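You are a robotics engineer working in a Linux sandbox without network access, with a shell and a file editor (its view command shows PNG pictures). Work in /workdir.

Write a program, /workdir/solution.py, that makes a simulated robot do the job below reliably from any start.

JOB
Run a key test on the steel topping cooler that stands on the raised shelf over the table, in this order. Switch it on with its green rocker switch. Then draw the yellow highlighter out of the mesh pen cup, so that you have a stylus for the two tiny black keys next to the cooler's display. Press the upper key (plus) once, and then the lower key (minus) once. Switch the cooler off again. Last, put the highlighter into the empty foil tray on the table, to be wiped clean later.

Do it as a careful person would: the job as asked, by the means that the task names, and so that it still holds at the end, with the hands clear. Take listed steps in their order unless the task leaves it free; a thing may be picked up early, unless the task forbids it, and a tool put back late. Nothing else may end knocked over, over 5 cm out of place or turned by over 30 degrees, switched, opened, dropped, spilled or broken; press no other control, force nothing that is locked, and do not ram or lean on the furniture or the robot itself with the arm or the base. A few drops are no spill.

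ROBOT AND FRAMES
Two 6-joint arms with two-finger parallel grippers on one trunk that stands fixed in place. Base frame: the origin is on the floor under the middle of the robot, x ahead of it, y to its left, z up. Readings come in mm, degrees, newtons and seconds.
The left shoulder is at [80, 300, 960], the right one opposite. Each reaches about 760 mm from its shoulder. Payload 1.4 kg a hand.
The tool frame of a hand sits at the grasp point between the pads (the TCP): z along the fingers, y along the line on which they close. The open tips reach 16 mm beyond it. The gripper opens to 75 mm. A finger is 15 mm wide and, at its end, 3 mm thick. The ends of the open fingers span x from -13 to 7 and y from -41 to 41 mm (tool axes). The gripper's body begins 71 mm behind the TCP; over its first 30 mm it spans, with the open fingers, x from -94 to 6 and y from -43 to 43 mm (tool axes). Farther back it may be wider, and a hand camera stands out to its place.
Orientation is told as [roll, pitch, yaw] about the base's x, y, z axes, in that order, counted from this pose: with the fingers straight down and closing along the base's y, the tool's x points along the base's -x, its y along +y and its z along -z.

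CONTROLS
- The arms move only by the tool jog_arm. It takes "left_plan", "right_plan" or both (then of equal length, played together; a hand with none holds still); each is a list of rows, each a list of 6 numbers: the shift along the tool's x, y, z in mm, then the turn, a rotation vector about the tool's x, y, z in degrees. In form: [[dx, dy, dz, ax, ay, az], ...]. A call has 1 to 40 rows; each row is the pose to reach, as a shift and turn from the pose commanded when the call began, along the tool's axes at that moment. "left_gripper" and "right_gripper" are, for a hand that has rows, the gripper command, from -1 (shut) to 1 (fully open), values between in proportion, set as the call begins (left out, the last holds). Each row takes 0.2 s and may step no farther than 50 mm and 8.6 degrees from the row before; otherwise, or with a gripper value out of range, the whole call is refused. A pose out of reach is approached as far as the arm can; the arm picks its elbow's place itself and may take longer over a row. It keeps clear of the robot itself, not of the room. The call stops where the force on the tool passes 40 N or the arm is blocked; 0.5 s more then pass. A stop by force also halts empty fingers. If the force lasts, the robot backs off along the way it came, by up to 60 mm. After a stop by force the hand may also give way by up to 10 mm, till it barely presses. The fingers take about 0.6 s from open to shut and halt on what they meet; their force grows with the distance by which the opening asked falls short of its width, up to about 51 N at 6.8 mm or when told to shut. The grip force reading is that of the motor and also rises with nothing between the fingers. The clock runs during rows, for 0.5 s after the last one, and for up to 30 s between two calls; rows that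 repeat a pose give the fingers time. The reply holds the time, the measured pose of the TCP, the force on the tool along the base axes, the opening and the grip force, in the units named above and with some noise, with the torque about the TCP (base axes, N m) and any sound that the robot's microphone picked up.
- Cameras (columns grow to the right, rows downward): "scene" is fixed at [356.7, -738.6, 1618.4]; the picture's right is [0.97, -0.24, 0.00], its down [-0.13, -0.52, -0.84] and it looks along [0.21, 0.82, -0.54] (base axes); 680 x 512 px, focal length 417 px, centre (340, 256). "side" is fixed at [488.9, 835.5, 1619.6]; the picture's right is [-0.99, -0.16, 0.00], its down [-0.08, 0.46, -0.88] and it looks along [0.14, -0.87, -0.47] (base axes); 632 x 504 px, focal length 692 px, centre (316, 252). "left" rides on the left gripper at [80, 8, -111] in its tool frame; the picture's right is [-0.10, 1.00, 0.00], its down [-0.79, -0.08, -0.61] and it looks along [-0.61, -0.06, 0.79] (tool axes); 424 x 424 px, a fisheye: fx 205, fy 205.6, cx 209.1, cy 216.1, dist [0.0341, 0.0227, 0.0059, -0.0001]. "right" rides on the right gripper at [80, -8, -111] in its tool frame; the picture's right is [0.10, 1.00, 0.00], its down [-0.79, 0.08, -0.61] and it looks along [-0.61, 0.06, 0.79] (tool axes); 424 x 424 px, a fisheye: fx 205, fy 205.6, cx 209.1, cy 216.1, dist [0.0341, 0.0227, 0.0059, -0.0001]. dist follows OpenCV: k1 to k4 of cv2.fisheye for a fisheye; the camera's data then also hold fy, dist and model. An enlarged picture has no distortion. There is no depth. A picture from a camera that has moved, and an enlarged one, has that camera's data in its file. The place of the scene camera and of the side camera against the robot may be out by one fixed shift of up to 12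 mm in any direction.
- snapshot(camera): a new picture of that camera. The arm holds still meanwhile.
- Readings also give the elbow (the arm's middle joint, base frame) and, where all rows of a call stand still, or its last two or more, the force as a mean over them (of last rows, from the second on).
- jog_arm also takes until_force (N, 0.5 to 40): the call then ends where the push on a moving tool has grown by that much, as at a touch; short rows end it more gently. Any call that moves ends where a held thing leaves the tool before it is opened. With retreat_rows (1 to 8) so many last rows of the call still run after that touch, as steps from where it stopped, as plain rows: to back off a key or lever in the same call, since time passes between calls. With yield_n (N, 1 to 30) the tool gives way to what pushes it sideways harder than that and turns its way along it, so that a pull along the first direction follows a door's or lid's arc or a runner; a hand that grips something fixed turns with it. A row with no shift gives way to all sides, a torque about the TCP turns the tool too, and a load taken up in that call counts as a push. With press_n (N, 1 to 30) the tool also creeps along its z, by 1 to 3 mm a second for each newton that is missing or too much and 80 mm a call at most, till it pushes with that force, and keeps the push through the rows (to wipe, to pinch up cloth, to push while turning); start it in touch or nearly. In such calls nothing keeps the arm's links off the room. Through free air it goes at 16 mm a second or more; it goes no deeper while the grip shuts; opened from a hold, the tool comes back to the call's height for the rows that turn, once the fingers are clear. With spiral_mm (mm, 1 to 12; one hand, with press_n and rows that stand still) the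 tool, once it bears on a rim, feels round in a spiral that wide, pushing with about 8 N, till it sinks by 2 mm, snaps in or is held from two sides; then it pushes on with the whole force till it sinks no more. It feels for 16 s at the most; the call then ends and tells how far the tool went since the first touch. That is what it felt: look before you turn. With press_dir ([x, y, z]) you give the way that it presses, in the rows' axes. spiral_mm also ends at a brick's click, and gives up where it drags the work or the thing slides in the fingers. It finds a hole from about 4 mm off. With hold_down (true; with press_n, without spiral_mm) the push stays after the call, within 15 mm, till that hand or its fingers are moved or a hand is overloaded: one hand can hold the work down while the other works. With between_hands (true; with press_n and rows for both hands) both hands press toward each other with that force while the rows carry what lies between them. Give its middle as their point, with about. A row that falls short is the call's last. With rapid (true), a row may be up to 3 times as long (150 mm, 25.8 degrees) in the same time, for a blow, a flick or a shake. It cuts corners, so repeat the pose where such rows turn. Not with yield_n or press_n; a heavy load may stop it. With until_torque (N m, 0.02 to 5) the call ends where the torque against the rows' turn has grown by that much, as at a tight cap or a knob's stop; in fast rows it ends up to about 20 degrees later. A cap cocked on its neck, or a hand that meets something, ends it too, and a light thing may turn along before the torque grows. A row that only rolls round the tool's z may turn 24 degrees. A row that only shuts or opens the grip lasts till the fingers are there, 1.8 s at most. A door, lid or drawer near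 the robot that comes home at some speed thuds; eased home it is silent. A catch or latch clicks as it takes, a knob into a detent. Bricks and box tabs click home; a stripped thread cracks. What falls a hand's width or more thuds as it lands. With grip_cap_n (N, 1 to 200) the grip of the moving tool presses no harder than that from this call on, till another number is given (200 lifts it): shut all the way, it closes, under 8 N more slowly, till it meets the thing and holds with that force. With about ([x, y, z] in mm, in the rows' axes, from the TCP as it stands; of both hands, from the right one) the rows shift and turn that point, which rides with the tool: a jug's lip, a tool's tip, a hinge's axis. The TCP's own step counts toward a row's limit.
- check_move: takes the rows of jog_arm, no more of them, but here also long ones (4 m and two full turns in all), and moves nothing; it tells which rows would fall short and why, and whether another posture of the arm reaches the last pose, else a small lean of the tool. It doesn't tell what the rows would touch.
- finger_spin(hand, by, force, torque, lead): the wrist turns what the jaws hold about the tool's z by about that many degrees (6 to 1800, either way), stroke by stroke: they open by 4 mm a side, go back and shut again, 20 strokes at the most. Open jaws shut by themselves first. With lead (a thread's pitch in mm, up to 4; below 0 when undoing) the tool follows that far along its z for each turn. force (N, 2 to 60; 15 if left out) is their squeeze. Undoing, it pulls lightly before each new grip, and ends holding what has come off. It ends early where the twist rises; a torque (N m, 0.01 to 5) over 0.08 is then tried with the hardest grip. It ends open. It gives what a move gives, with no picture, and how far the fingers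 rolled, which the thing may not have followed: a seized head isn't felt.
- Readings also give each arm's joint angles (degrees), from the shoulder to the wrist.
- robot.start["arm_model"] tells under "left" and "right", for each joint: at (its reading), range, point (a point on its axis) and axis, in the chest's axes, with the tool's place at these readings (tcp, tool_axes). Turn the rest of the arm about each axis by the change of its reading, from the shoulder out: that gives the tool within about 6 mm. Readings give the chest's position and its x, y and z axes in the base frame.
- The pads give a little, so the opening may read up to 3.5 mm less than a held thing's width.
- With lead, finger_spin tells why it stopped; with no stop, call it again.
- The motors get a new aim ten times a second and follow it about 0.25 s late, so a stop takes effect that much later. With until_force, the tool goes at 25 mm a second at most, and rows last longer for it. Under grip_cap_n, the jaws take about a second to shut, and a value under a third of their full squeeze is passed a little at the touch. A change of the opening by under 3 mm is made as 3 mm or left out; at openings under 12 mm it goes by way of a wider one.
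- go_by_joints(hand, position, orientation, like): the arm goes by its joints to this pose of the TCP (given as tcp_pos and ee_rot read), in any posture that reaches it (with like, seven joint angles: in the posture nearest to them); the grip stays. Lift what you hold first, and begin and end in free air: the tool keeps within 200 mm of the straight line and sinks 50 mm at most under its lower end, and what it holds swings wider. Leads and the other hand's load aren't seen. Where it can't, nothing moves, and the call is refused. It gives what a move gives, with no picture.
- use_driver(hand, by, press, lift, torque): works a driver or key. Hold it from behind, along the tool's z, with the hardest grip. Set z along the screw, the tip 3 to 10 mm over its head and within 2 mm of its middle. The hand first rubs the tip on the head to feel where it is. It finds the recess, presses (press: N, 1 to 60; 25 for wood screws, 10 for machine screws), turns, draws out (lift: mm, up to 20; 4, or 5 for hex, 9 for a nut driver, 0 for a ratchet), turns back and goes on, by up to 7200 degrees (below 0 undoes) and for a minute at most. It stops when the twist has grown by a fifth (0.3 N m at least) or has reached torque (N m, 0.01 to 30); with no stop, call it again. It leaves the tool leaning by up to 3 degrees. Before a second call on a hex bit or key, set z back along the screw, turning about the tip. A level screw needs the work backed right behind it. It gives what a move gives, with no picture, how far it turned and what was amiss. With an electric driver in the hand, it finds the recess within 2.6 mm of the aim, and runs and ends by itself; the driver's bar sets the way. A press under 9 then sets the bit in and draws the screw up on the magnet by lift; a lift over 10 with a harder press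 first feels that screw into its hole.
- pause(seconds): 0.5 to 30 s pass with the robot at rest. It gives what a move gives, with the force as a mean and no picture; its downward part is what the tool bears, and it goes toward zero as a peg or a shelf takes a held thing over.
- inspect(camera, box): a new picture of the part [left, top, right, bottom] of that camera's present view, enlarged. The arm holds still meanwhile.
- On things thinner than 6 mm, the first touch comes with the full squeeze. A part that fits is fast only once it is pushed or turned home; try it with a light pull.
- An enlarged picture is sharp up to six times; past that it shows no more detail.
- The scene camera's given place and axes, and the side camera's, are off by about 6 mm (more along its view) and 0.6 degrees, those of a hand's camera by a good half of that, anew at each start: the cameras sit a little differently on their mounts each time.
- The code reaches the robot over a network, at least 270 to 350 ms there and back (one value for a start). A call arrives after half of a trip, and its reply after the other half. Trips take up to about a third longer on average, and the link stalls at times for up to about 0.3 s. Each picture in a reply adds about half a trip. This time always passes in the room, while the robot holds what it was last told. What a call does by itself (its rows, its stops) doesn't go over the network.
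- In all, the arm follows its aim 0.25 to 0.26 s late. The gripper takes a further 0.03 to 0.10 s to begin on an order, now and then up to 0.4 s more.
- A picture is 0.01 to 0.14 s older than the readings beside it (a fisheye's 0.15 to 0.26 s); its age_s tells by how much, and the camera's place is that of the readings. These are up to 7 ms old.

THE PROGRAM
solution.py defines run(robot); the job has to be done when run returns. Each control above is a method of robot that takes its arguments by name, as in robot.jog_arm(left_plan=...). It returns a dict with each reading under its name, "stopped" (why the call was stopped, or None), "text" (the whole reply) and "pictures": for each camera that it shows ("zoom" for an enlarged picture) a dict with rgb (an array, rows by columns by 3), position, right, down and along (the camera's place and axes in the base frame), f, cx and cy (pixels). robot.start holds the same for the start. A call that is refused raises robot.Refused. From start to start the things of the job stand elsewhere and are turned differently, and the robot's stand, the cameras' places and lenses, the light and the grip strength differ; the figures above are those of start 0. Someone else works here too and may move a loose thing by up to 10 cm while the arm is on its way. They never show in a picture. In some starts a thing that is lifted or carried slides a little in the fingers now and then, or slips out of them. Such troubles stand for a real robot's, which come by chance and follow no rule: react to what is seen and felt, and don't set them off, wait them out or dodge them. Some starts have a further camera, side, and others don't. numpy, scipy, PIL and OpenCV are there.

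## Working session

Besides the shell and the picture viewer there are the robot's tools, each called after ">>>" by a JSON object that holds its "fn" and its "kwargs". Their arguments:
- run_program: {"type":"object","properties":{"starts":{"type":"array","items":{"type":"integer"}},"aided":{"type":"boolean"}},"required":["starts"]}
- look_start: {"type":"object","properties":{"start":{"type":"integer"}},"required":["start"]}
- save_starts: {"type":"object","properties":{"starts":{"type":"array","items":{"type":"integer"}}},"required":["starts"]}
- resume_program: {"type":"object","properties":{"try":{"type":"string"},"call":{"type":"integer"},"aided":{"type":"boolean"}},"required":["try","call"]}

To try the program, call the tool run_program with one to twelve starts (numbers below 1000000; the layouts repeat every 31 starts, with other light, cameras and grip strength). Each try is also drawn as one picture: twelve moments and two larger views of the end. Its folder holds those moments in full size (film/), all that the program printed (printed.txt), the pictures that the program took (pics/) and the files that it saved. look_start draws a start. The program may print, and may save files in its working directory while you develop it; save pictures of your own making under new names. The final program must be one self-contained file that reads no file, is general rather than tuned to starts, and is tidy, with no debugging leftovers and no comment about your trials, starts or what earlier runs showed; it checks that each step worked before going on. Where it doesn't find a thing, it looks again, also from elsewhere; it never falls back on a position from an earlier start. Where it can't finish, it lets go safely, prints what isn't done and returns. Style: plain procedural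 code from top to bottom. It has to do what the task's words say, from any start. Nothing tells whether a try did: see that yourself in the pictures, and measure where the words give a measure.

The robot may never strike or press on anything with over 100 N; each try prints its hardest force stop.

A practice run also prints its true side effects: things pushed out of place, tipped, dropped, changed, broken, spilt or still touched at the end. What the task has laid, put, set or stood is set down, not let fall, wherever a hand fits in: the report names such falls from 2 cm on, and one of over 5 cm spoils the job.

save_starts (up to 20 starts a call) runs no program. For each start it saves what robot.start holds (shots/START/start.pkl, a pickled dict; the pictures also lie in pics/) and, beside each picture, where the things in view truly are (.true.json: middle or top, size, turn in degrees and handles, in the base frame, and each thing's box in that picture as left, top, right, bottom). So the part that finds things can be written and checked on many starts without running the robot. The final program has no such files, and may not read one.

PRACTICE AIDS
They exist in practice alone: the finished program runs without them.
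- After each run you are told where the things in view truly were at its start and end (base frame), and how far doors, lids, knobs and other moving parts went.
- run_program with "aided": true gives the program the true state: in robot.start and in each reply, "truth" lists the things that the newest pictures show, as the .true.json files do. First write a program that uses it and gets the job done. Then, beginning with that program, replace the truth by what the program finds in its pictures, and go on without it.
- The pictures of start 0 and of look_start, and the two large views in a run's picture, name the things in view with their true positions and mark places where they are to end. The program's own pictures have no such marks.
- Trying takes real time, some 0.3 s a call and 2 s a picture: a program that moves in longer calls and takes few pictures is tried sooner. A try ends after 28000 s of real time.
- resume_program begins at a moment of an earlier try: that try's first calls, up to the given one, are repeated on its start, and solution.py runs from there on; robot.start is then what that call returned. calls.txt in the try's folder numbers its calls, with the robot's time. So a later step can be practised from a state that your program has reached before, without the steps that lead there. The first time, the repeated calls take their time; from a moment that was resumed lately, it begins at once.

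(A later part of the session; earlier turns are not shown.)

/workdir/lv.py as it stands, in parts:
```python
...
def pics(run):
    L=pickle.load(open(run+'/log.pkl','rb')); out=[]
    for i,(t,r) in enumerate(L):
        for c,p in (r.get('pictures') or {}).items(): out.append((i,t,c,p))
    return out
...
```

```bash
cd /workdir && cat src/d_fit.py src/f_panel.py
```

```text
def fit_outline(picture, image, T, parts, sigma, reaches, keep=None, trim=0.0):
    """Lay a model's outline on the edges where the image rises outward.

    sigma is the doubt about the given pose (shift and turn in the model's frame), reaches the search widths in mm.
    Gives the pose, the share of the outline that met an edge, and the pose's information matrix.
    """
    prior = T
    scale = picture["f"] / length(carry(T, np.concatenate(parts).mean(0)))
    coarse = max(1.0, scale / 2)
    for reach in reaches:
        points, normals, _ = outline(picture, T, parts, 2.5 * coarse, trim * coarse)
        uv = pixels(picture, carry(T, points))
        used = inside(picture, uv, 4) & (keep(points, uv) if keep else True)
        if used.sum() < 12:
            return T, 0.0, np.zeros((6, 6))
        edges, rise = find_edges(image, uv[used], normals[used], np.ceil(2 * reach * max(scale, 1)) / 2)
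        clear = rise > max(0.3 * np.percentile(rise, 75), 1e-3)
        points, normals, edges = points[used][clear], normals[used][clear], edges[clear]

        def misses(d):
            return np.sum((pixels(picture, carry(T @ step(d), points)) - edges) * normals, -1) / coarse

        for _ in range(5):
            miss = misses(np.zeros(6))
            slope = (misses(1e-3 * np.eye(6)) - miss).T / 1e-3
            weight = 1 / (1 + (miss / (0.4 * max(reach, 1))) ** 2)
            information = slope.T @ (slope * weight[:, None])
            pull = step_of(inv(prior) @ T) / np.square(sigma)
            T = T @ step(-np.linalg.solve(information + np.diag(1 / np.square(sigma)), slope.T @ (miss * weight) + pull))
    return T, np.sum(np.abs(misses(np.zeros(6))) < 0.8) / used.sum(), information


def pattern_match(picture, image, poses, dark, light):
    """For each pose, how well the image correlates with a pattern of dark and light points."""
    pattern = np.r_[np.zeros(len(dark)), np.ones(len(light))]
    scores = []
    for chunk in np.array_split(poses, 1 + len(poses) // 3000):
        uv = pixels(picture, carry(chunk, np.r_[dark, light]))
        seen, values = inside(picture, uv), sample(image, uv)
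        mean = (values * seen).sum(1, keepdims=True) / (seen.sum(1, keepdims=True) + 1e-6)
        scores.append(unit((values - mean) * seen) @ unit(pattern - pattern.mean()))
    return np.concatenate(scores)


# ---------------------------------------------------------------- the cooler's panel
# Its frame lies in the rocker's middle: x into the cooler, y to the left, z up.

TABLE_Z = 850.0
ROCKER_Z = 1250.0
ROCKER_ON = np.array([-4.6, 0.0, 8.5])
ROCKER_OFF = np.array([-4.6, 0.0, -8.5])
PLUS_KEY = np.array([-4.0, -29.5, -39.3])
MINUS_KEY = np.array([-4.0, -29.5, -58.3])
VENTS = grid([7.6], -80.8 - 14 * np.arange(9), 28.9 - 26 * np.arange(5))
PANEL_PARTS = ([grid([4.3, 7.6], [-47.7, 56.7], [-67.4, -30.7]), grid([5.7, 7.6], [-13.9, 13.9], [-16.4, 16.4])]
               + [vent + grid([0], [-2.93, 2.93], [-8.42, 8.42]) for vent in VENTS])
PANEL_DARK = np.r_[VENTS, grid([4], np.linspace(-43, 52, 12), [-63, -35]), grid([4], [-43, -15, 52], [-55, -49, -43])]
PANEL_LIGHT = np.r_[VENTS + [0, 7, 0], VENTS[:5] + [0, 14, 0], VENTS[::2] + [0, 0, 13],
                    grid([7.6], np.linspace(-43, 52, 8), [-74, -24]), grid([7.6], [-55, 62], [-62, -49, -36])]


def search_panel(picture, camera):
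    """The panel's pose in the camera's frame, sought round every green spot; None if it isn't there."""
    rgb = colours(picture)
    green = (rgb[..., 1] - rgb[..., 0] > 0.15 * (rgb[..., 1] + rgb[..., 0] + 20)) & (rgb[..., 1] > rgb[..., 2] + 4)
    gray = brightness(picture)
    for blob in blobs(green, 8):
        ray = rays(picture, blob.mean(0))
        way = camera[:3, :3] @ ray
        depths = np.geomspace(130, 1100, 130)
        depths = depths[np.abs(camera[2, 3] + depths * way[2] - ROCKER_Z) < 30 + 0.12 * depths]
        depths = depths[np.abs(np.log(np.sqrt(len(blob)) * depths / picture["f"] / 20)) < 0.6]
        if not len(depths):
            continue
        facing = np.degrees(np.arctan2(way[1], way[0]))
        trials = grid(depths, facing + np.arange(-66, 67, 6), [-4, 0, 4], np.arange(-8, 9, 2))
        R = turn(trials[:, 1:2] * UP) @ turn(trials[:, 2:3] * LEFT) @ turn(trials[:, 3:] * AHEAD)
        poses = pose(camera[:3, :3].T @ R, trials[:, :1] * ray)
        scores = pattern_match(picture, gray, poses, PANEL_DARK, PANEL_LIGHT)
        if scores.max() > 0.55:
            return poses[np.argmax(scores)]
    return None


def fit_panel(picture, guess, doubt):
    """The panel's pose in the camera's frame, up to doubt mm from a guess, with its information; or None."""
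    gray = brightness(picture)
    across = axes(guess[:3, 3], [0, 1, 0])
    span = np.linspace(-doubt, doubt, 2 * int(doubt / 2.5) + 1)
    poses = shift(grid(span, span, [-doubt / 2, 0, doubt / 2]) @ across.T) @ guess
    T = poses[np.argmax(pattern_match(picture, gray, poses, PANEL_DARK, PANEL_LIGHT))]
    T, share, information = fit_outline(picture, gray, T, PANEL_PARTS, [20, 20, 20, 5, 5, 5], (4, 3, 2, 1.2), trim=1.0)
    return (T, information) if share > 0.4 else None


# ---------------------------------------------------------------- the fingers, as their camera sees them

FINGERTIP = np.array([6.3, 0.0, 15.6])
FINGER = FINGERTIP + [[0, 0, 0], [0, 1.4, 0], [-10, 0, 0], [-10, 1.4, 0], [-18, 0, -8], [2, 0, -25], [2, 6, -25]]


def fit_fingers(picture, tool, opening):
    """Where the point midway between the fingertips lies in the camera's frame; None if they don't stand out."""
    parts = [(FINGER + [0, opening / 2, 0]) * [1, side, 1] for side in (-1, 1)]
    gray = np.log(brightness(picture) + 30)

    def near_tip(points, uv=None):
        return (points - FINGERTIP) @ [0.85, 0, 0.52] > -10.5

    points, normals, _ = outline(picture, tool, parts, 1.5)
    points, normals = points[near_tip(points)], normals[near_tip(points)]
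    poses = shift(grid(np.arange(-11, 11.1, 0.7), np.arange(-11, 11.1, 0.7), np.arange(-14, 15, 2))) @ tool
    uv = pixels(picture, carry(poses, points))
    width = 1.2 * picture["f"] / 205
    contrast = np.minimum(sample(gray, uv + width * normals) - sample(gray, uv - width * normals), 0.4).mean(1)
    T, share, _ = fit_outline(picture, brightness(picture), poses[np.argmax(contrast)], parts,
                              [8, 8, 8, 0.01, 0.01, 0.01], (1, 0.7), near_tip)
    return carry(T, FINGERTIP) if share > 0.8 else None


# ---------------------------------------------------------------- finding the cooler

def lookout(rig, hand, bearing=0.0):
    """A drawn-in posture with the camera facing the room."""
    return np.array([bearing * rig[hand]["signs"][0], -35, 118, 17, 90, 0])


def raise_hands(rig):
    for hand in HANDS:
        anchor(rig, hand)
        T = tool_pose(rig, hand)
        glide(rig, hand, pose(turn([0, -25, 0]) @ T[:3, :3], T[:3, 3] + [-10, 0, 170]), 30)
        travel(rig, hand, lookout(rig, hand))


def sight_panel(rig, hand, doubt=8.0, learn=True):
    """Measure the panel with a hand's camera. Gives the tool's pose as the panel tells it, or None."""
    picture = photograph(rig, hand)
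    guess = inv(picture["pose"]) @ rig["panel"]
    if doubt > 20:
        guess, doubt = search_panel(picture, picture["pose"]), 8.0
        if guess is None:
            return None
    if opening(rig, hand) > 60:
        tips = fit_fingers(picture, inv(rig[hand]["mount"]), opening(rig, hand))
        rig[hand]["fingertips"] += [] if tips is None else [tips]
    if length(guess[:3, 3]) > 330:
        picture = photograph(rig, hand, carry(picture["pose"] @ guess, np.concatenate(PANEL_PARTS)))
    found = fit_panel(picture, guess, doubt)
    if found is None:
        return None
    seen, information = found
    if learn:
        spread = 4 * np.linalg.inv(information + 1e-4 * np.eye(6)) + np.diag(np.square([1, 1, 1, 0.25, 0.25, 0.25]))
        weight = np.linalg.cholesky(np.linalg.inv(spread)).T
        rig["sights"].append((hand, joints(rig, hand) - rig[hand]["offsets"], seen, weight))
        calibrate(rig)
    return rig["panel"] @ inv(mount(rig, hand) @ seen)


def find_panel(rig):
    for hand, bearing in (("left", 0), ("right", 0), ("left", 45), ("right", -45), ("left", -35), ("right", 35),
                          ("left", 20), ("right", -20), ("left", 75), ("right", -75)):
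        travel(rig, hand, lookout(rig, hand, bearing))
        picture = photograph(rig, hand)
        seen = search_panel(picture, picture["pose"])
        if seen is not None:
            rig["panel"] = picture["pose"] @ seen
            if sight_panel(rig, hand, 15) is not None:
                return
            rig["panel"] = None
    raise Stuck("the cooler's panel was not found")


def learn_arm(rig, hand):
    """Look at the panel from several postures, which tells the arm's true joint angles and its camera's place."""
    middle = carry(rig["panel"], [0, -50, -30])
    toward = unit((middle - rig[hand]["foot"]) * [1, 1, 0])
    distance = length((middle - rig[hand]["foot"])[:2])
    seen = 0
    for back, height, pitch, swing, roll in ((230, 0, 20, 0, 0), (180, -110, 5, -20, -60), (150, 10, -10, 0, -90),
                                             (170, -20, -5, 20, 70), (140, -30, -12, 0, 0)):
        R = turn(swing * UP) @ axes(toward, np.cross(UP, toward)) @ turn([0, pitch, 0]) @ turn([0, 0, roll])
        backs = back + np.arange(0, 700, 10.0)
        reach = np.minimum(distance, 760) - backs
        places = np.c_[rig[hand]["foot"][:2] + reach[:, None] * toward[:2], np.full(len(backs), middle[2] + height)]
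        _, q = best_posture(rig, hand, pose(R, places[reach > 300]), backs[reach > 300], 45)
        if q is not None:
            travel(rig, hand, q)
            seen += sight_panel(rig, hand, 40 if seen < 2 else 15) is not None
    if seen < 2:
        raise Stuck("the panel could not be measured")
```

```bash
cd /workdir && cat src/e_move.py; cat dev/dbg.py; cat dev/e4.py; cat dev/e5.py
```

```text
# ---------------------------------------------------------------- the robot's state and its calibration

HANDS = ("left", "right")
FRICTION_BAND = np.array([0.22, 0.65, 0.5, 0.45, 0.3, 0.2])
STIFFNESS = np.array([80.0, 80, 80, 10, 10, 10])


class Stuck(Exception):
    """A step could not be done."""


def new_rig(robot):
    rig = dict(robot=robot, reading=robot.start, panel=None, cup=None, tray=None, holder=None, grasp=None, sights=[])
    for hand in HANDS:
        rig[hand] = arm_geometry(robot.start, hand)
        mount = inv(read_tool(rig, hand)) @ camera_pose(robot.start["pictures"][hand])
        rig[hand].update(mount=mount, mount_error=np.zeros(6), offsets=np.zeros(6), command=None, fingertips=[])
    return rig


def read_tool(rig, hand):
    R = Rotation.from_euler("xyz", rig["reading"][hand + "_ee_rot"], degrees=True).as_matrix()
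    return pose(R @ FINGERS_DOWN, rig["reading"][hand + "_tcp_pos"])


def opening(rig, hand):
    return rig["reading"][hand + "_grip_width"]


def jacobian(arm, q, point=(0, 0, 0)):
    """mm that a point of the tool moves for a degree of each joint."""
    return (carry(forward(arm, q + 0.01 * np.eye(6)), point) - carry(forward(arm, q), point)).T / 0.01


def joints(rig, hand):
    """The true joint angles: the readings, sharpened by the read tool position, plus the calibrated offsets."""
    arm = rig[hand]
    q = np.array(rig["reading"][hand + "_joint angles"], float)[JOINTS]
    J = jacobian(arm, q)
    miss = read_tool(rig, hand)[:3, 3] - forward(arm, q)[:3, 3]
    return q + J.T @ np.linalg.solve(J @ J.T + 4 * np.eye(3), miss) + arm["offsets"]


def tool_pose(rig, hand):
    return forward(rig[hand], joints(rig, hand))


def mount(rig, hand):
    return rig[hand]["mount"] @ step(rig[hand]["mount_error"])


def photograph(rig, camera, around=None, margin=8):
    """A picture, enlarged round these points of the room if given; its "pose" is the camera's best known pose."""
    lens = rig["robot"].start["pictures"][camera]
    place = tool_pose(rig, camera) @ mount(rig, camera) if camera in HANDS else camera_pose(lens)
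    if around is None:
        picture = rig["robot"].snapshot(camera=camera)["pictures"][camera]
    else:
        uv = pixels(lens, carry(inv(place), around))
        size = np.array(lens["rgb"].shape[1::-1])
        half = np.clip(np.ptp(uv, axis=0).max() / 2 + margin, 30, 120)
        middle = np.clip((uv.min(0) + uv.max(0)) / 2, half, size - half)
        box = [int(v) for v in np.r_[middle - half, middle + half]]
        picture = rig["robot"].inspect(camera=camera, box=box)["pictures"]["zoom"]
    return dict(picture, pose=place)


def calibrate(rig):
    """Fit the joints' offsets, the hand cameras' mounts and the panel's place to all that has been seen of them."""
    def unpack(x):
        return dict(left=x[:12], right=x[12:24]), pose(turn(x[27] * UP), x[24:27])

    def misses(x):
        errors, panel = unpack(x)
        out = [[(x[26] - ROCKER_Z) / 2]]
        for hand in HANDS:
            out.append(errors[hand] / [0.8, 1, 1, 2, 2, 2, 3, 3, 5, 0.3, 0.3, 0.3])
            if rig[hand]["fingertips"]:
                seen = np.median(rig[hand]["fingertips"], 0)
                out.append((carry(rig[hand]["mount"] @ step(errors[hand][6:]), seen) - FINGERTIP) / 0.2)
        for hand, q, seen, weight in rig["sights"]:
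            camera = forward(rig[hand], q + errors[hand][:6]) @ rig[hand]["mount"] @ step(errors[hand][6:])
            out.append(weight @ step_of(inv(camera @ seen) @ panel))
        return np.concatenate(out)

    known = [rig[hand][part] for hand in HANDS for part in ("offsets", "mount_error")]
    x = np.concatenate(known + [step_of(rig["panel"])[[0, 1, 2, 5]]])
    errors, rig["panel"] = unpack(least_squares(misses, x, loss="soft_l1", f_scale=2.5).x)
    for hand in HANDS:
        rig[hand].update(offsets=errors[hand][:6], mount_error=errors[hand][6:])


# ---------------------------------------------------------------- keeping clear

HAND_BALLS = np.array([[-19, -20, -92, 26], [-19, 20, -92, 26], [-69, -20, -92, 26], [-69, 20, -92, 26],
                       [-44, 0, -125, 36], [-44, 0, -166, 46], [10, 0, -125, 12], [45, 0, -120, 12], [82, 0, -116, 24]])
FINGER_BALLS = np.array([[0, 2, 10, 6], [-3, 3, -4, 9], [-8, 7, -24, 14], [-16, 11, -48, 22]])
FURNITURE = [([-4, -208, -142], [420, 1100, 330]), ([-64, -205, -185], [420, 1100, -126]),
             ([-64, -200, -400], [-20, -150, -142]), ([-314, -2500, -445], [450, 1500, -400]),
             ([-65, -1090, -400], [420, -685, -280]), ([110, -1090, -400], [420, -685, 0])]
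STAND = [([-130, -390, 0], [130, 390, 895]), ([-90, -70, 0], [70, 70, 1800])]


def balls(rig, hand, q, width=None):
    """Balls (centres and radii) that cover the arm, the hand and what it holds."""
    arm = rig[hand]
    half = (opening(rig, hand) if width is None else width) / 2
    own = [HAND_BALLS] + [(FINGER_BALLS + [0, half, 0, 0]) * [1, side, 1, 1] for side in (-1, 1)]
    if rig["holder"] == hand:
        own.append(np.c_[carry(rig["grasp"], grid([0], [0], np.linspace(-48, 48, 6))), np.full(6, 12)])
    own = np.concatenate(own)
    bones = skeleton(arm, q)
    along = np.array([[0.5, 0.5, 0, 0], [0, 1, 0, 0], [0, 0.75, 0.25, 0], [0, 0.5, 0.5, 0], [0, 0.25, 0.75, 0], [0, 0, 1, 0]])
    short = unit(bones[..., 3, :] - bones[..., 2, :])
    motor = bones[..., 3, :] + 55 * np.cross(short, unit(np.cross(UP, bones[..., 0, :] - arm["foot"])))
    centres = np.concatenate([along @ bones, motor[..., None, :], carry(forward(arm, q), own[:, :3])], -2)
    return centres, np.r_[np.full(7, 42), own[:, 3]]


def obstacles(rig):
    boxes = [(np.eye(4), low, high) for low, high in STAND]
    if rig["panel"] is not None:
        boxes += [(rig["panel"], low, high) for low, high in FURNITURE]
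    if rig["cup"] is not None:
        boxes.append((shift(rig["cup"]), [-45, -45, 0], [45, 45, 128]))
    if rig["tray"] is not None:
        boxes.append((rig["tray"], [-102, -67, 0], [102, 67, 44]))
    return boxes


def gaps(rig, hand, q, width=None):
    """For each ball of an arm in these postures, the gap to the room and to the other arm."""
    centres, radii = balls(rig, hand, q, width)
    other = HANDS[hand == "left"]
    gap = np.full(centres.shape[:-1], 1e3)
    for centre, radius in zip(*balls(rig, other, joints(rig, other))):
        gap = np.minimum(gap, length(centres - centre) - radius)
    for frame, low, high in obstacles(rig):
        local = (centres - frame[:3, 3]) @ frame[:3, :3]
        beyond = np.maximum(np.subtract(low, local), local - high)
        gap = np.minimum(gap, length(np.maximum(beyond, 0)) + np.minimum(beyond.max(-1), 0))
    return gap - radii


def route(rig, hand, goal):
    """Postures that lead to the goal with room to spare, by way of one more if the straight way is tight."""
    start = joints(rig, hand)
    ends = gaps(rig, hand, np.array([start, goal]))
    wanted = np.minimum(ends.min(0) - 3, 35)
    share = np.linspace(0, 1, 25)[:, None]

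    def shortfall(way):
        points = np.concatenate([a + (b - a) * share for a, b in zip(way, way[1:])])
        return max((wanted - gaps(rig, hand, points)).max(), 0)

    if shortfall([start, goal]) == 0:
        return [goal]
    random = np.random.default_rng(0)
    vias = start + (goal - start) * random.random((400, 1)) + random.normal(size=(400, 6)) * [15, 22, 22, 25, 15, 15]
    vias = np.clip(vias, rig[hand]["limits"][:, 0] + 8, rig[hand]["limits"][:, 1] - 8)
    vias = vias[np.argsort(length(vias - start) + length(vias - goal))]
    for via in vias:
        if shortfall([start, via, goal]) == 0:
            return [via, goal]
    raise Stuck("the arm has no clear way")


# ---------------------------------------------------------------- moving

def jog(rig, hand, rows, width=None, **options):
    if width is not None:
        options[hand + "_gripper"] = float(np.clip(width / 37.5 - 1, -1, 1))
    options[hand + "_plan"] = np.asarray(rows, float).tolist()
    rig["reading"] = rig["robot"].jog_arm(**options)
    return rig["reading"]


def set_fingers(rig, hand, width, **options):
    return jog(rig, hand, np.zeros((3, 6)), width, **options)


def anchor(rig, hand):
    """Command the pose where the hand is, so that the commanded pose, which rows count from, is known."""
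    arm = rig[hand]
    arm["command"] = joints(rig, hand) - arm["offsets"]
    try:
        rig["reading"] = rig["robot"].go_by_joints(
            hand=hand, position=rig["reading"][hand + "_tcp_pos"], orientation=rig["reading"][hand + "_ee_rot"],
            like=rig["reading"][hand + "_joint angles"])
    except rig["robot"].Refused:
        pass


def command(rig, hand, aims, pace=35.0, **options):
    """Lead the motors' aim through these joint angles, at up to pace mm a row. False if the arm was stopped."""
    arm = rig[hand]
    way = [arm["command"]]
    for aim in aims:
        aim = np.clip(aim - arm["offsets"], arm["limits"][:, 0] + 1, arm["limits"][:, 1] - 1)
        fine = way[-1] + (aim - way[-1]) * np.linspace(0, 1, 41)[:, None]
        moves = step_of(inv(forward(arm, fine[:-1])) @ forward(arm, fine[1:]))
        count = int(40 * max(length(moves[:, :3]).max() / pace, length(moves[:, 3:]).max() / 7,
                             np.abs(aim - way[-1]).max() / 360)) + 1
        way += list(fine[0] + (aim - fine[0]) * np.arange(1, count + 1)[:, None] / count)
    way.append(way[-1])
    for first in range(1, len(way), 40):
        part = np.array(way[first:first + 40])
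        reply = jog(rig, hand, step_of(inv(forward(arm, arm["command"])) @ forward(arm, part)), **options)
        arm["command"] = part[-1]
        if reply["stopped"] or "out of reach" in reply["text"]:
            anchor(rig, hand)
            return False
    return True


def past_friction(rig, hand, goal):
    """The aim that brings each joint to rest at the goal, although friction holds it back."""
    now = joints(rig, hand)
    way = np.clip((goal - now) / 0.1, -1, 1)
    spring = (rig[hand]["command"] + rig[hand]["offsets"] - now) * np.sign(way)
    return goal + way * np.clip(spring, 0.8 * FRICTION_BAND, 2.5 * FRICTION_BAND)


def travel(rig, hand, goal):
    """Go to a posture through free air."""
    for _ in range(2):
        way = [joints(rig, hand)] + route(rig, hand, goal)
        if command(rig, hand, way[1:-1] + [goal + FRICTION_BAND * np.sign(goal - way[-2])]):
            return
    raise Stuck("the arm was stopped on its way")


def glide(rig, hand, T, pace=15.0):
    """Move the tool to a pose in a straight line. False if the arm was stopped."""
    now = tool_pose(rig, hand)
    move = step_of(inv(now) @ T)
    count = int(max(length(move[:3]) / (0.8 * pace), length(move[3:]) / 5)) + 1
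    way = np.r_[[joints(rig, hand)], inverse(rig[hand], now @ step(move * np.arange(1, count + 1)[:, None] / count))[0]]
    return command(rig, hand, way[1:] + 0.8 * FRICTION_BAND * np.clip(np.diff(way, axis=0) / 0.1, -1, 1), pace + 15)


def settle(rig, hand, T, point, within=1.2):
    """Nudge the joints till this point of the tool lies where the pose puts it."""
    goal = inverse(rig[hand], T)[0]
    for _ in range(5):
        if length(carry(tool_pose(rig, hand), point) - carry(forward(rig[hand], goal), point)) < within:
            return
        command(rig, hand, [past_friction(rig, hand, goal)])


def best_posture(rig, hand, poses, cost=0.0, room=15.0, width=None):
    """The number of the cheapest pose that the arm can take with some room, and its posture; or None, None."""
    q, spare = inverse(rig[hand], poses)
    cost = np.where(spare > 5, cost + 30 / np.maximum(spare, 1), np.inf)
    order = np.argsort(cost)[:np.isfinite(cost).sum()]
    for first in range(0, len(order), 300):
        part = order[first:first + 300]
        free = part[gaps(rig, hand, q[part], width).min(-1) > room]
        if len(free):
            return free[0], q[free[0]]
    return None, None


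# ---- dev only
import pickle, time
np.set_printoptions(suppress=True, linewidth=200, precision=2)
LOG = []
_photograph = photograph
def photograph(rig, camera, around=None, margin=8):
    import sys
    p = _photograph(rig, camera, around, margin)
    LOG.append((sys._getframe(1).f_code.co_name, dict(pictures={camera: p}, rig={k: (dict(v) if k in HANDS else v) for k, v in rig.items() if k not in ('robot', 'sights', 'reading')}, reading={k: v for k, v in rig['reading'].items() if k != 'pictures'})))
    return p
_jog = jog
def jog(rig, hand, rows, width=None, **options):
    r = _jog(rig, hand, rows, width, **options)
    extra = [l for l in r['text'].split('\n') if not l.startswith(('left_', 'right_', 'chest', 'clock', 'left joints', 'right joints'))]
    if extra: print('   [%.0fs]' % r['clock'], extra)
    return r
def savelog(): pickle.dump(LOG, open('log.pkl', 'wb'))
def run(robot):
    rig=new_rig(robot)
    try:
        raise_hands(rig); find_panel(rig); print('panel',step_of(rig['panel']))
        hand=min(HANDS,key=lambda h:length(rig[h]['foot']-rig['panel'][:3,3])); arm=rig[hand]
        learn_arm(rig,hand); print('panel',step_of(rig['panel']),len(rig['sights']),arm['offsets'],arm['mount_error'],len(arm['fingertips']))
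        set_fingers(rig,hand,0)
        P=rig['panel']; n=P[:3,0]
        for spot in (ROCKER_ON,ROCKER_OFF):
            G=grid(np.arange(-40,41,2),np.arange(-30,15,2),np.arange(-100,-50,10))
            R=P[:3,:3]@turn(G[:,:1]*UP)@turn(G[:,1:2]*LEFT)@FINGERS_AHEAD@turn(G[:,2:]*UP); tip=np.array([1,0,16.])
            Ts=pose(R,carry(P,spot+[3,0,0])-R@tip)
            i,q=best_posture(rig,hand,Ts,angle(R[:,:,2],n)/10+np.abs(G[:,2]+90)/30,-10)
            if i is None: i=np.argmax(inverse(arm,Ts)[1])
            print(G[i],inverse(arm,Ts[i])); T=shift(-3*n)@Ts[i]
            def rep(tag):
                S=sight_panel(rig,hand,learn=False); t=carry(inv(P)@tool_pose(rig,hand),tip)-spot
                s=None if S is None else carry(inv(P)@S,tip)-spot
                tr=[x['now'] for x in rig['robot'].snapshot(camera=hand)['truth'] if x['name']=='topping cooler power switch'] if tag[0]=='F' else ''
                print(tag,'seen',s,'kin',t,'F',P[:3,:3].T@rig['reading'][hand+'_ft_force'],'q3 %.1f'%joints(rig,hand)[2],tr); return s,t,tr
            if spot is ROCKER_ON: travel(rig,hand,inverse(arm,shift(-35*n)@T)[0])
            else: glide(rig,hand,shift(-25*n)@T)
            s,t,_=rep('35'); err=P[:3,:3]@(s-t)
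            for gap in (10,4,0):
                TT=shift(-gap*n-err)@T
                glide(rig,hand,TT); 
                if gap: rep('glide'); settle(rig,hand,TT,tip)
                s,t,_=rep(str(gap)); err=P[:3,:3]@(s-t)
            q0=joints(rig,hand); q1=inverse(arm,shift(2*n-err)@T)[0]; base=past_friction(rig,hand,q1)
            for F in (0,3,6,9,12,16,20):
                command(rig,hand,[base+np.degrees(np.degrees(jacobian(arm,q1,tip).T@n*F/1000)/STIFFNESS)])
                s,t,tr=rep('F%d'%F)
                if tr and tr[0]*spot[2]>0: break
            glide(rig,hand,shift(-35*n-err)@T); rep('back')
            photograph(rig,hand,carry(P,np.concatenate(PANEL_PARTS[:2])))
    finally:
        savelog()
def run(robot):
    rig=new_rig(robot); tr={x['name']:x for x in robot.start['truth']}
    try:
        raise_hands(rig); find_panel(rig)
        hand=min(HANDS,key=lambda h:length(rig[h]['foot']-rig['panel'][:3,3])); arm=rig[hand]; other=HANDS[hand=='left']
        learn_arm(rig,hand); print('panel',step_of(rig['panel']),len(rig['sights']),arm['offsets'],arm['mount_error'],len(arm['fingertips']))
        sw=tr['topping cooler power switch']; yaw=np.degrees(np.arctan2(-sw['axis'][0],sw['axis'][1])); D=rig['panel']@inv(pose(turn(yaw*UP),sw['centre']))
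        h=tr['highlighter']; pen=D@pose(turn(h['yaw']*UP)@turn([0,-17,0])@FINGERS_DOWN,h['centre']); rig['pen']=pen
        rig['cup']=carry(D,tr['mesh pen cup']['centre'])-49*UP
        A=np.arange(0,70,2.); G=pen@pose(turn(-A[:,None]*LEFT),[0,0,-45]); sp=inverse(arm,G)[1]; i=np.argmin(np.abs(A-15)+1000*(sp<15)); G=G[i]; print('a',A[i])
        box=lambda T:carry(T,grid([-15,15],[-15,15],[-62,62]))
        for sw_ in (-35,35):
            V=pose(turn(sw_*UP)@G[:3,:3],G[:3,3])@shift([-15,0,-90]); q,sp=inverse(arm,V)
            if sp>2: travel(rig,hand,q); photograph(rig,hand); photograph(rig,hand,box(pen))
        V=G@shift([0,0,-70]); travel(rig,hand,inverse(arm,V)[0]); photograph(rig,hand); photograph(rig,hand,box(pen))
        V=G@shift([0,0,-30]); glide(rig,hand,V); photograph(rig,hand); photograph(rig,hand,box(pen))
        set_fingers(rig,hand,40)
        glide(rig,hand,G); print('miss',step_of(inv(G)@tool_pose(rig,hand))); photograph(rig,hand,box(pen)); photograph(rig,'scene',box(pen)); photograph(rig,'side',box(pen))
        r=set_fingers(rig,hand,0); print(opening(rig,hand),r[hand+'_grasp_force']); rig['grasp']=inv(tool_pose(rig,hand))@pen
        photograph(rig,hand,box(pen))
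        glide(rig,hand,shift(-125*pen[:3,2]+20*rig['panel'][:3,0])@G); rig['holder']=hand; print(opening(rig,hand))
        held=lambda:box(tool_pose(rig,hand)@rig['grasp'])
        for c in (hand,other,'scene','side'): photograph(rig,c,held())
        P=rig['panel']; n=P[:3,0]; tip=carry(rig['grasp'],[0,0,59])
        for roll in (0,-45,-90):
            Rr=P[:3,:3]@FINGERS_AHEAD@turn(roll*UP)@rig['grasp'][:3,:3].T; T=pose(Rr,carry(P,PLUS_KEY+[-30,0,0])-Rr@tip); q,sp=inverse(arm,T); print(roll,q,sp)
            if sp>2:
                travel(rig,hand,q); print(sight_panel(rig,hand,learn=False) is not None)
                for c in (hand,'scene'): photograph(rig,c,held())
    finally:
        savelog()
```

```bash
cd /workdir && cat lv.py mont.py; cat runs/007_start5/printed.txt; ls runs/007_start5 runs/007_start5/film; python3 -c "
import lv
for i,t,c,p in lv.pics('runs/007_start5'): print(i,t,c,p['rgb'].shape,round(p['f']))
"
```

```text
import sys,pickle,cv2
from mont import mont
def pics(run):
    L=pickle.load(open(run+'/log.pkl','rb')); out=[]
    for i,(t,r) in enumerate(L):
        for c,p in (r.get('pictures') or {}).items(): out.append((i,t,c,p))
    return out
if __name__=='__main__':
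    P=pics(sys.argv[1]); cols=int(sys.argv[2]); sc=float(sys.argv[3])
    if len(sys.argv)>4: P=[P[int(k)] for k in sys.argv[4:]]
    mont([p[3]['rgb'][:,:,::-1].copy() for p in P],'v/a.png',cols,sc,[f'{p[0]} {p[1]} {p[2]}' for p in P])
import sys,cv2,numpy as np
def mont(files,out,cols,scale=1.0,labels=None):
    ims=[cv2.imread(f) if isinstance(f,str) else f for f in files]
    ims=[cv2.resize(i,None,fx=scale,fy=scale,interpolation=cv2.INTER_AREA if scale<1 else cv2.INTER_CUBIC) for i in ims]
    h=max(i.shape[0] for i in ims);w=max(i.shape[1] for i in ims)
    rows=(len(ims)+cols-1)//cols
    M=np.zeros((rows*h,cols*w,3),np.uint8)
    for k,i in enumerate(ims):
        r,c=divmod(k,cols);M[r*h:r*h+i.shape[0],c*w:c*w+i.shape[1]]=i
        l=labels[k] if labels else (files[k][-28:] if isinstance(files[k],str) else str(k))
        cv2.putText(M,str(l),(c*w+3,r*h+14),0,0.45,(0,0,255),1)
    cv2.imwrite(out,M)
if __name__=='__main__':
    mont(sys.argv[4:],sys.argv[1],int(sys.argv[2]),float(sys.argv[3]))
panel [ 743.22  273.15 1251.37    0.      0.      2.19] 6 [ 0.    0.29 -0.08  2.52  0.3  -2.63] [-3.25 -2.35 -1.16  0.18 -0.3  -0.06] 3
a 24.0
miss [-2.35 -0.81 -1.34  0.27 -0.35 -0.32]
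13.0 49.4
13.0
0 [ 10.34  10.84 107.77 -53.6  101.01  -4.85] 34.40280158223047
True
-45 [ 13.01  10.62 104.91 -45.9  121.14  37.16] 42.10160281594052
True
-90 [ 14.07   8.91  96.91 -16.33 130.77  90.08] 27.919811263534157
True
runs/007_start5:
calls.txt
film
film.png
log.pkl
pics
printed.txt
solution.py

runs/007_start5/film:
00_0s.png
01_6s.png
02_13s.png
03_19s.png
04_24s.png
05_35s.png
06_50s.png
07_55s.png
08_62s.png
09_69s.png
10_75s.png
11_80s.png
0 find_panel left (424, 424, 3) 205
1 sight_panel left (424, 424, 3) 205
2 sight_panel left (424, 424, 3) 666
3 sight_panel left (424, 424, 3) 205
4 sight_panel left (424, 424, 3) 502
5 sight_panel left (424, 424, 3) 205
6 sight_panel left (424, 424, 3) 471
7 sight_panel left (424, 424, 3) 205
8 sight_panel left (424, 424, 3) 205
9 sight_panel left (424, 424, 3) 205
10 run left (424, 424, 3) 205
11 run left (424, 424, 3) 626
12 run left (424, 424, 3) 205
13 run left (424, 424, 3) 660
14 run left (424, 424, 3) 205
15 run left (424, 424, 3) 560
16 run left (424, 424, 3) 472
17 run scene (512, 680, 3) 4866
18 run side (504, 632, 3) 4879
19 run left (424, 424, 3) 467
20 run left (424, 424, 3) 467
21 run right (424, 424, 3) 252
22 run scene (512, 680, 3) 4502
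23 run side (504, 632, 3) 4879
24 sight_panel left (424, 424, 3) 205
25 run left (424, 424, 3) 467
26 run scene (512, 680, 3) 3463
27 sight_panel left (424, 424, 3) 205
28 run left (424, 424, 3) 467
29 run scene (512, 680, 3) 3430
30 sight_panel left (424, 424, 3) 205
31 run left (424, 424, 3) 467
32 run scene (512, 680, 3) 3463
```

```bash
cd /workdir && python3 lv.py runs/007_start5 4 0.75 10 11 12 13 14 15 16 19 17 18 20 22 && cp v/a.png v/b.png && python3 lv.py runs/007_start5 3 0.9 24 27 30 25 28 31 26 29 32
```

```text
(no output)
```

View /workdir/v/b.png

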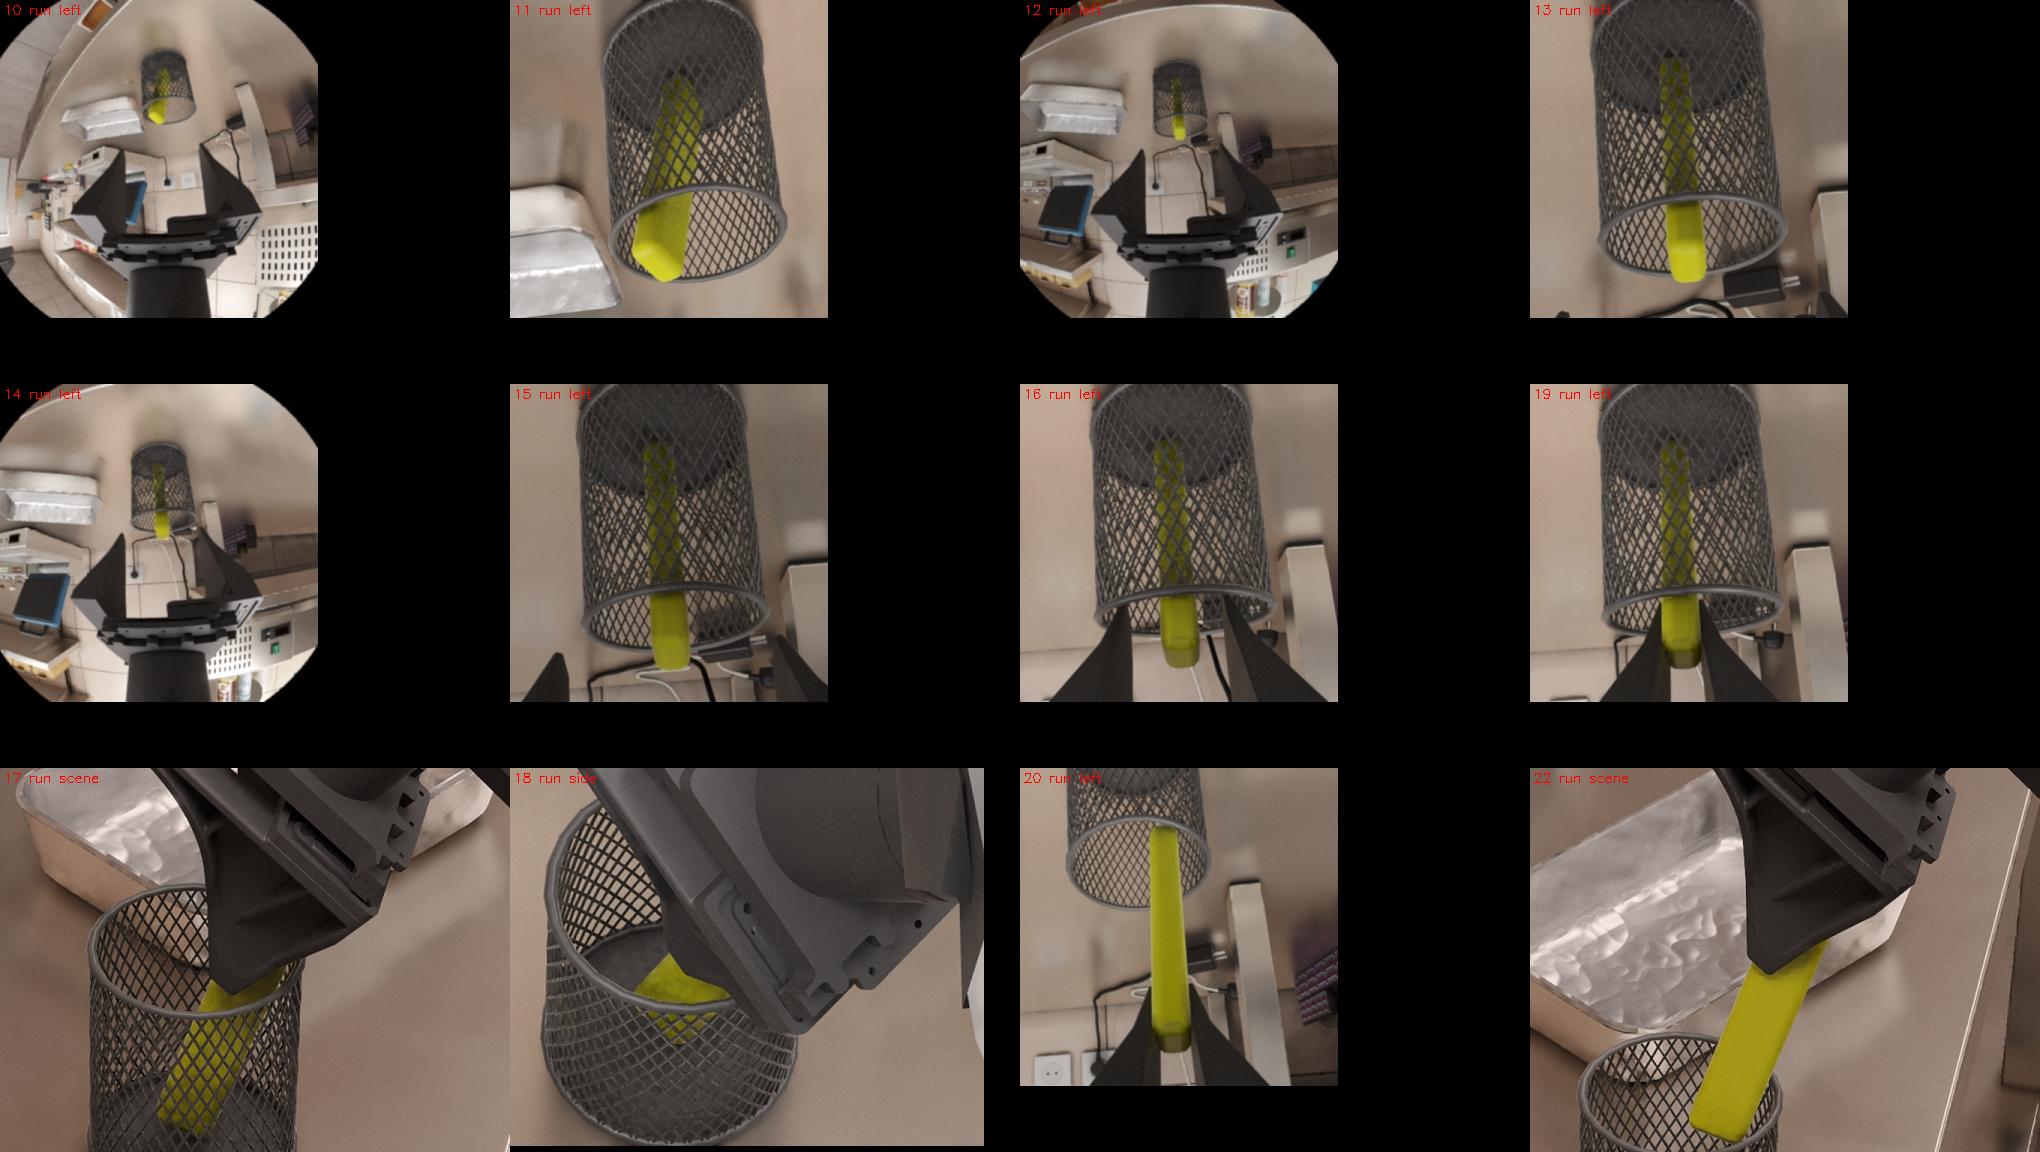

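View /workdir/v/a.png

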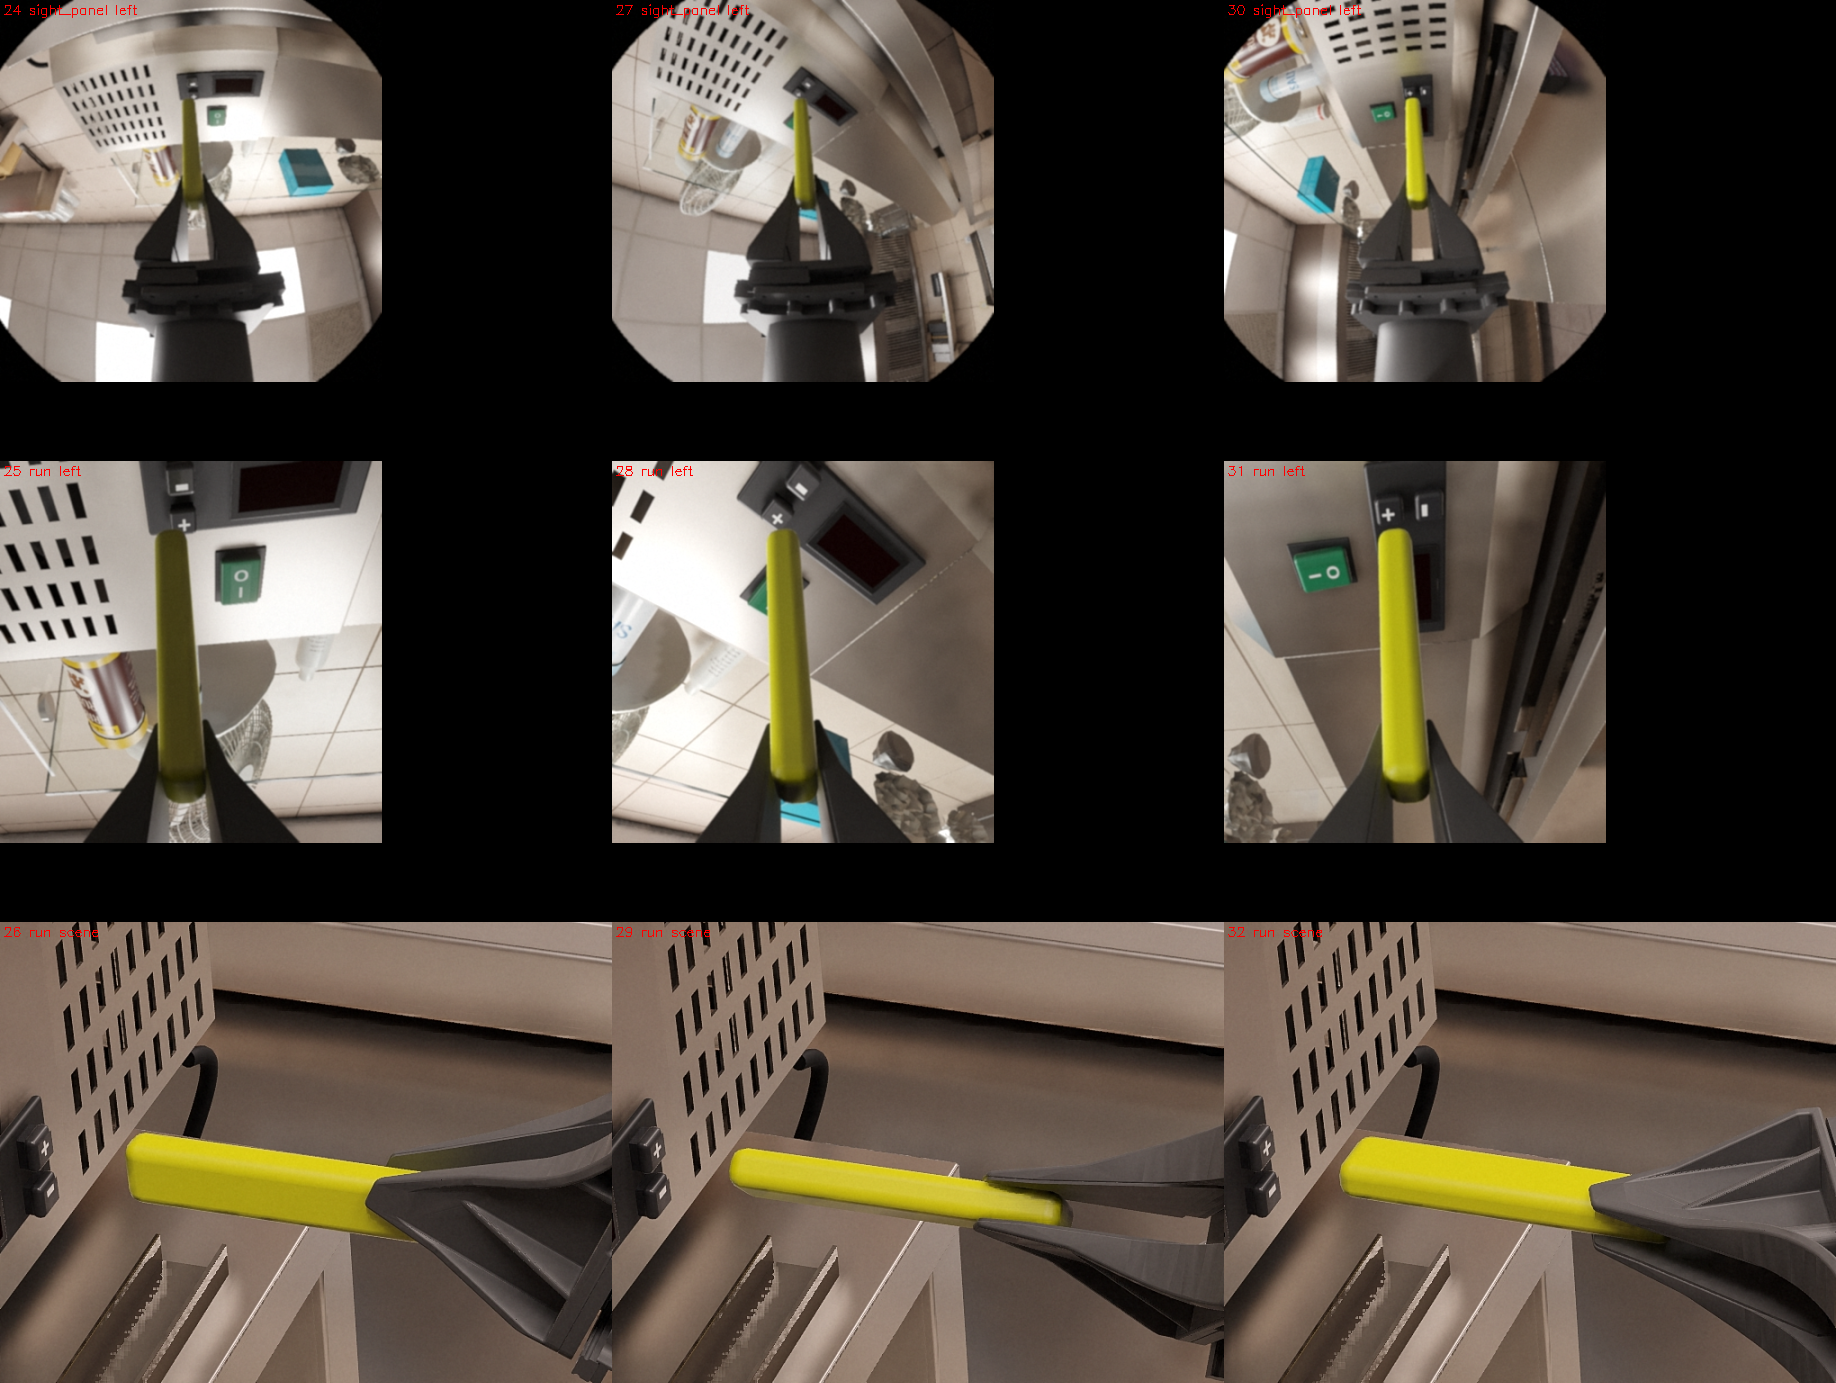

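```bash
cd /workdir && cat runs/007_start4/printed.txt; python3 -c "
import lv
for k,(i,t,c,p) in enumerate(lv.pics('runs/007_start4')): print(i,t,c,round(p['f']),end=' | ')
"; python3 lv.py runs/007_start4 5 0.6 $(seq 9 33); tail -30 runs/007_start4/calls.txt | cut -c1-200
```

```text
panel [ 395.51  762.95 1251.21    0.      0.     41.59] 6 [-0.   -0.58  0.5   1.53  1.2   2.05] [ 2.87  0.63  0.24 -0.11  0.12  0.01] 1
a 14.0
miss [-5.55 -2.3  -5.01  0.51 -1.07 -0.65]
13.2 54.0
13.2
0 [-62.59 -18.05 125.63 -34.31  68.61   6.44] 49.36762615986491
True
-45 [-63.14 -18.25 124.54 -28.31  78.97  48.75] 50.46317358950171
True
-90 [-63.46 -18.54 122.1  -14.77  83.69  90.65] 27.347509336186747
True
0 find_panel left 205 | 1 find_panel right 205 | 2 find_panel left 205 | 3 sight_panel left 205 | 4 sight_panel left 509 | 5 sight_panel left 205 | 6 sight_panel left 486 | 7 sight_panel left 205 | 8 sight_panel left 490 | 9 sight_panel left 205 | 10 sight_panel left 205 | 11 sight_panel left 205 | 12 run left 205 | 13 run left 708 | 14 run left 205 | 15 run left 742 | 16 run left 205 | 17 run left 753 | 18 run left 205 | 19 run left 636 | 20 run left 541 | 21 run scene 4133 | 22 run side 4139 | 23 run left 532 | 24 run left 532 | 25 run right 498 | 26 run scene 3739 | 27 run side 4139 | 28 sight_panel left 205 | 29 run left 532 | 30 run scene 2855 | 31 sight_panel left 205 | 32 run left 532 | 33 run scene 2804 | 34 sight_panel left 205 | 35 run left 532 | 36 run scene 2855 | 33 54.6 s jog_arm
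34 54.9 s snapshot
35 55.4 s inspect
36 57.4 s jog_arm
37 57.7 s snapshot
38 58.2 s inspect
39 60.0 s jog_arm
40 61.6 s jog_arm
41 61.9 s inspect
42 62.3 s inspect
43 62.8 s inspect
44 64.6 s jog_arm
45 64.9 s inspect
46 68.1 s jog_arm
47 68.4 s inspect
48 68.9 s inspect
49 69.4 s inspect
50 69.8 s inspect
51 74.0 s jog_arm
52 74.3 s snapshot
53 74.8 s inspect
54 75.3 s inspect
55 77.9 s jog_arm
56 78.2 s snapshot
57 78.7 s inspect
58 79.2 s inspect
59 81.8 s jog_arm
60 82.1 s snapshot
61 82.6 s inspect
62 83.1 s inspect
```

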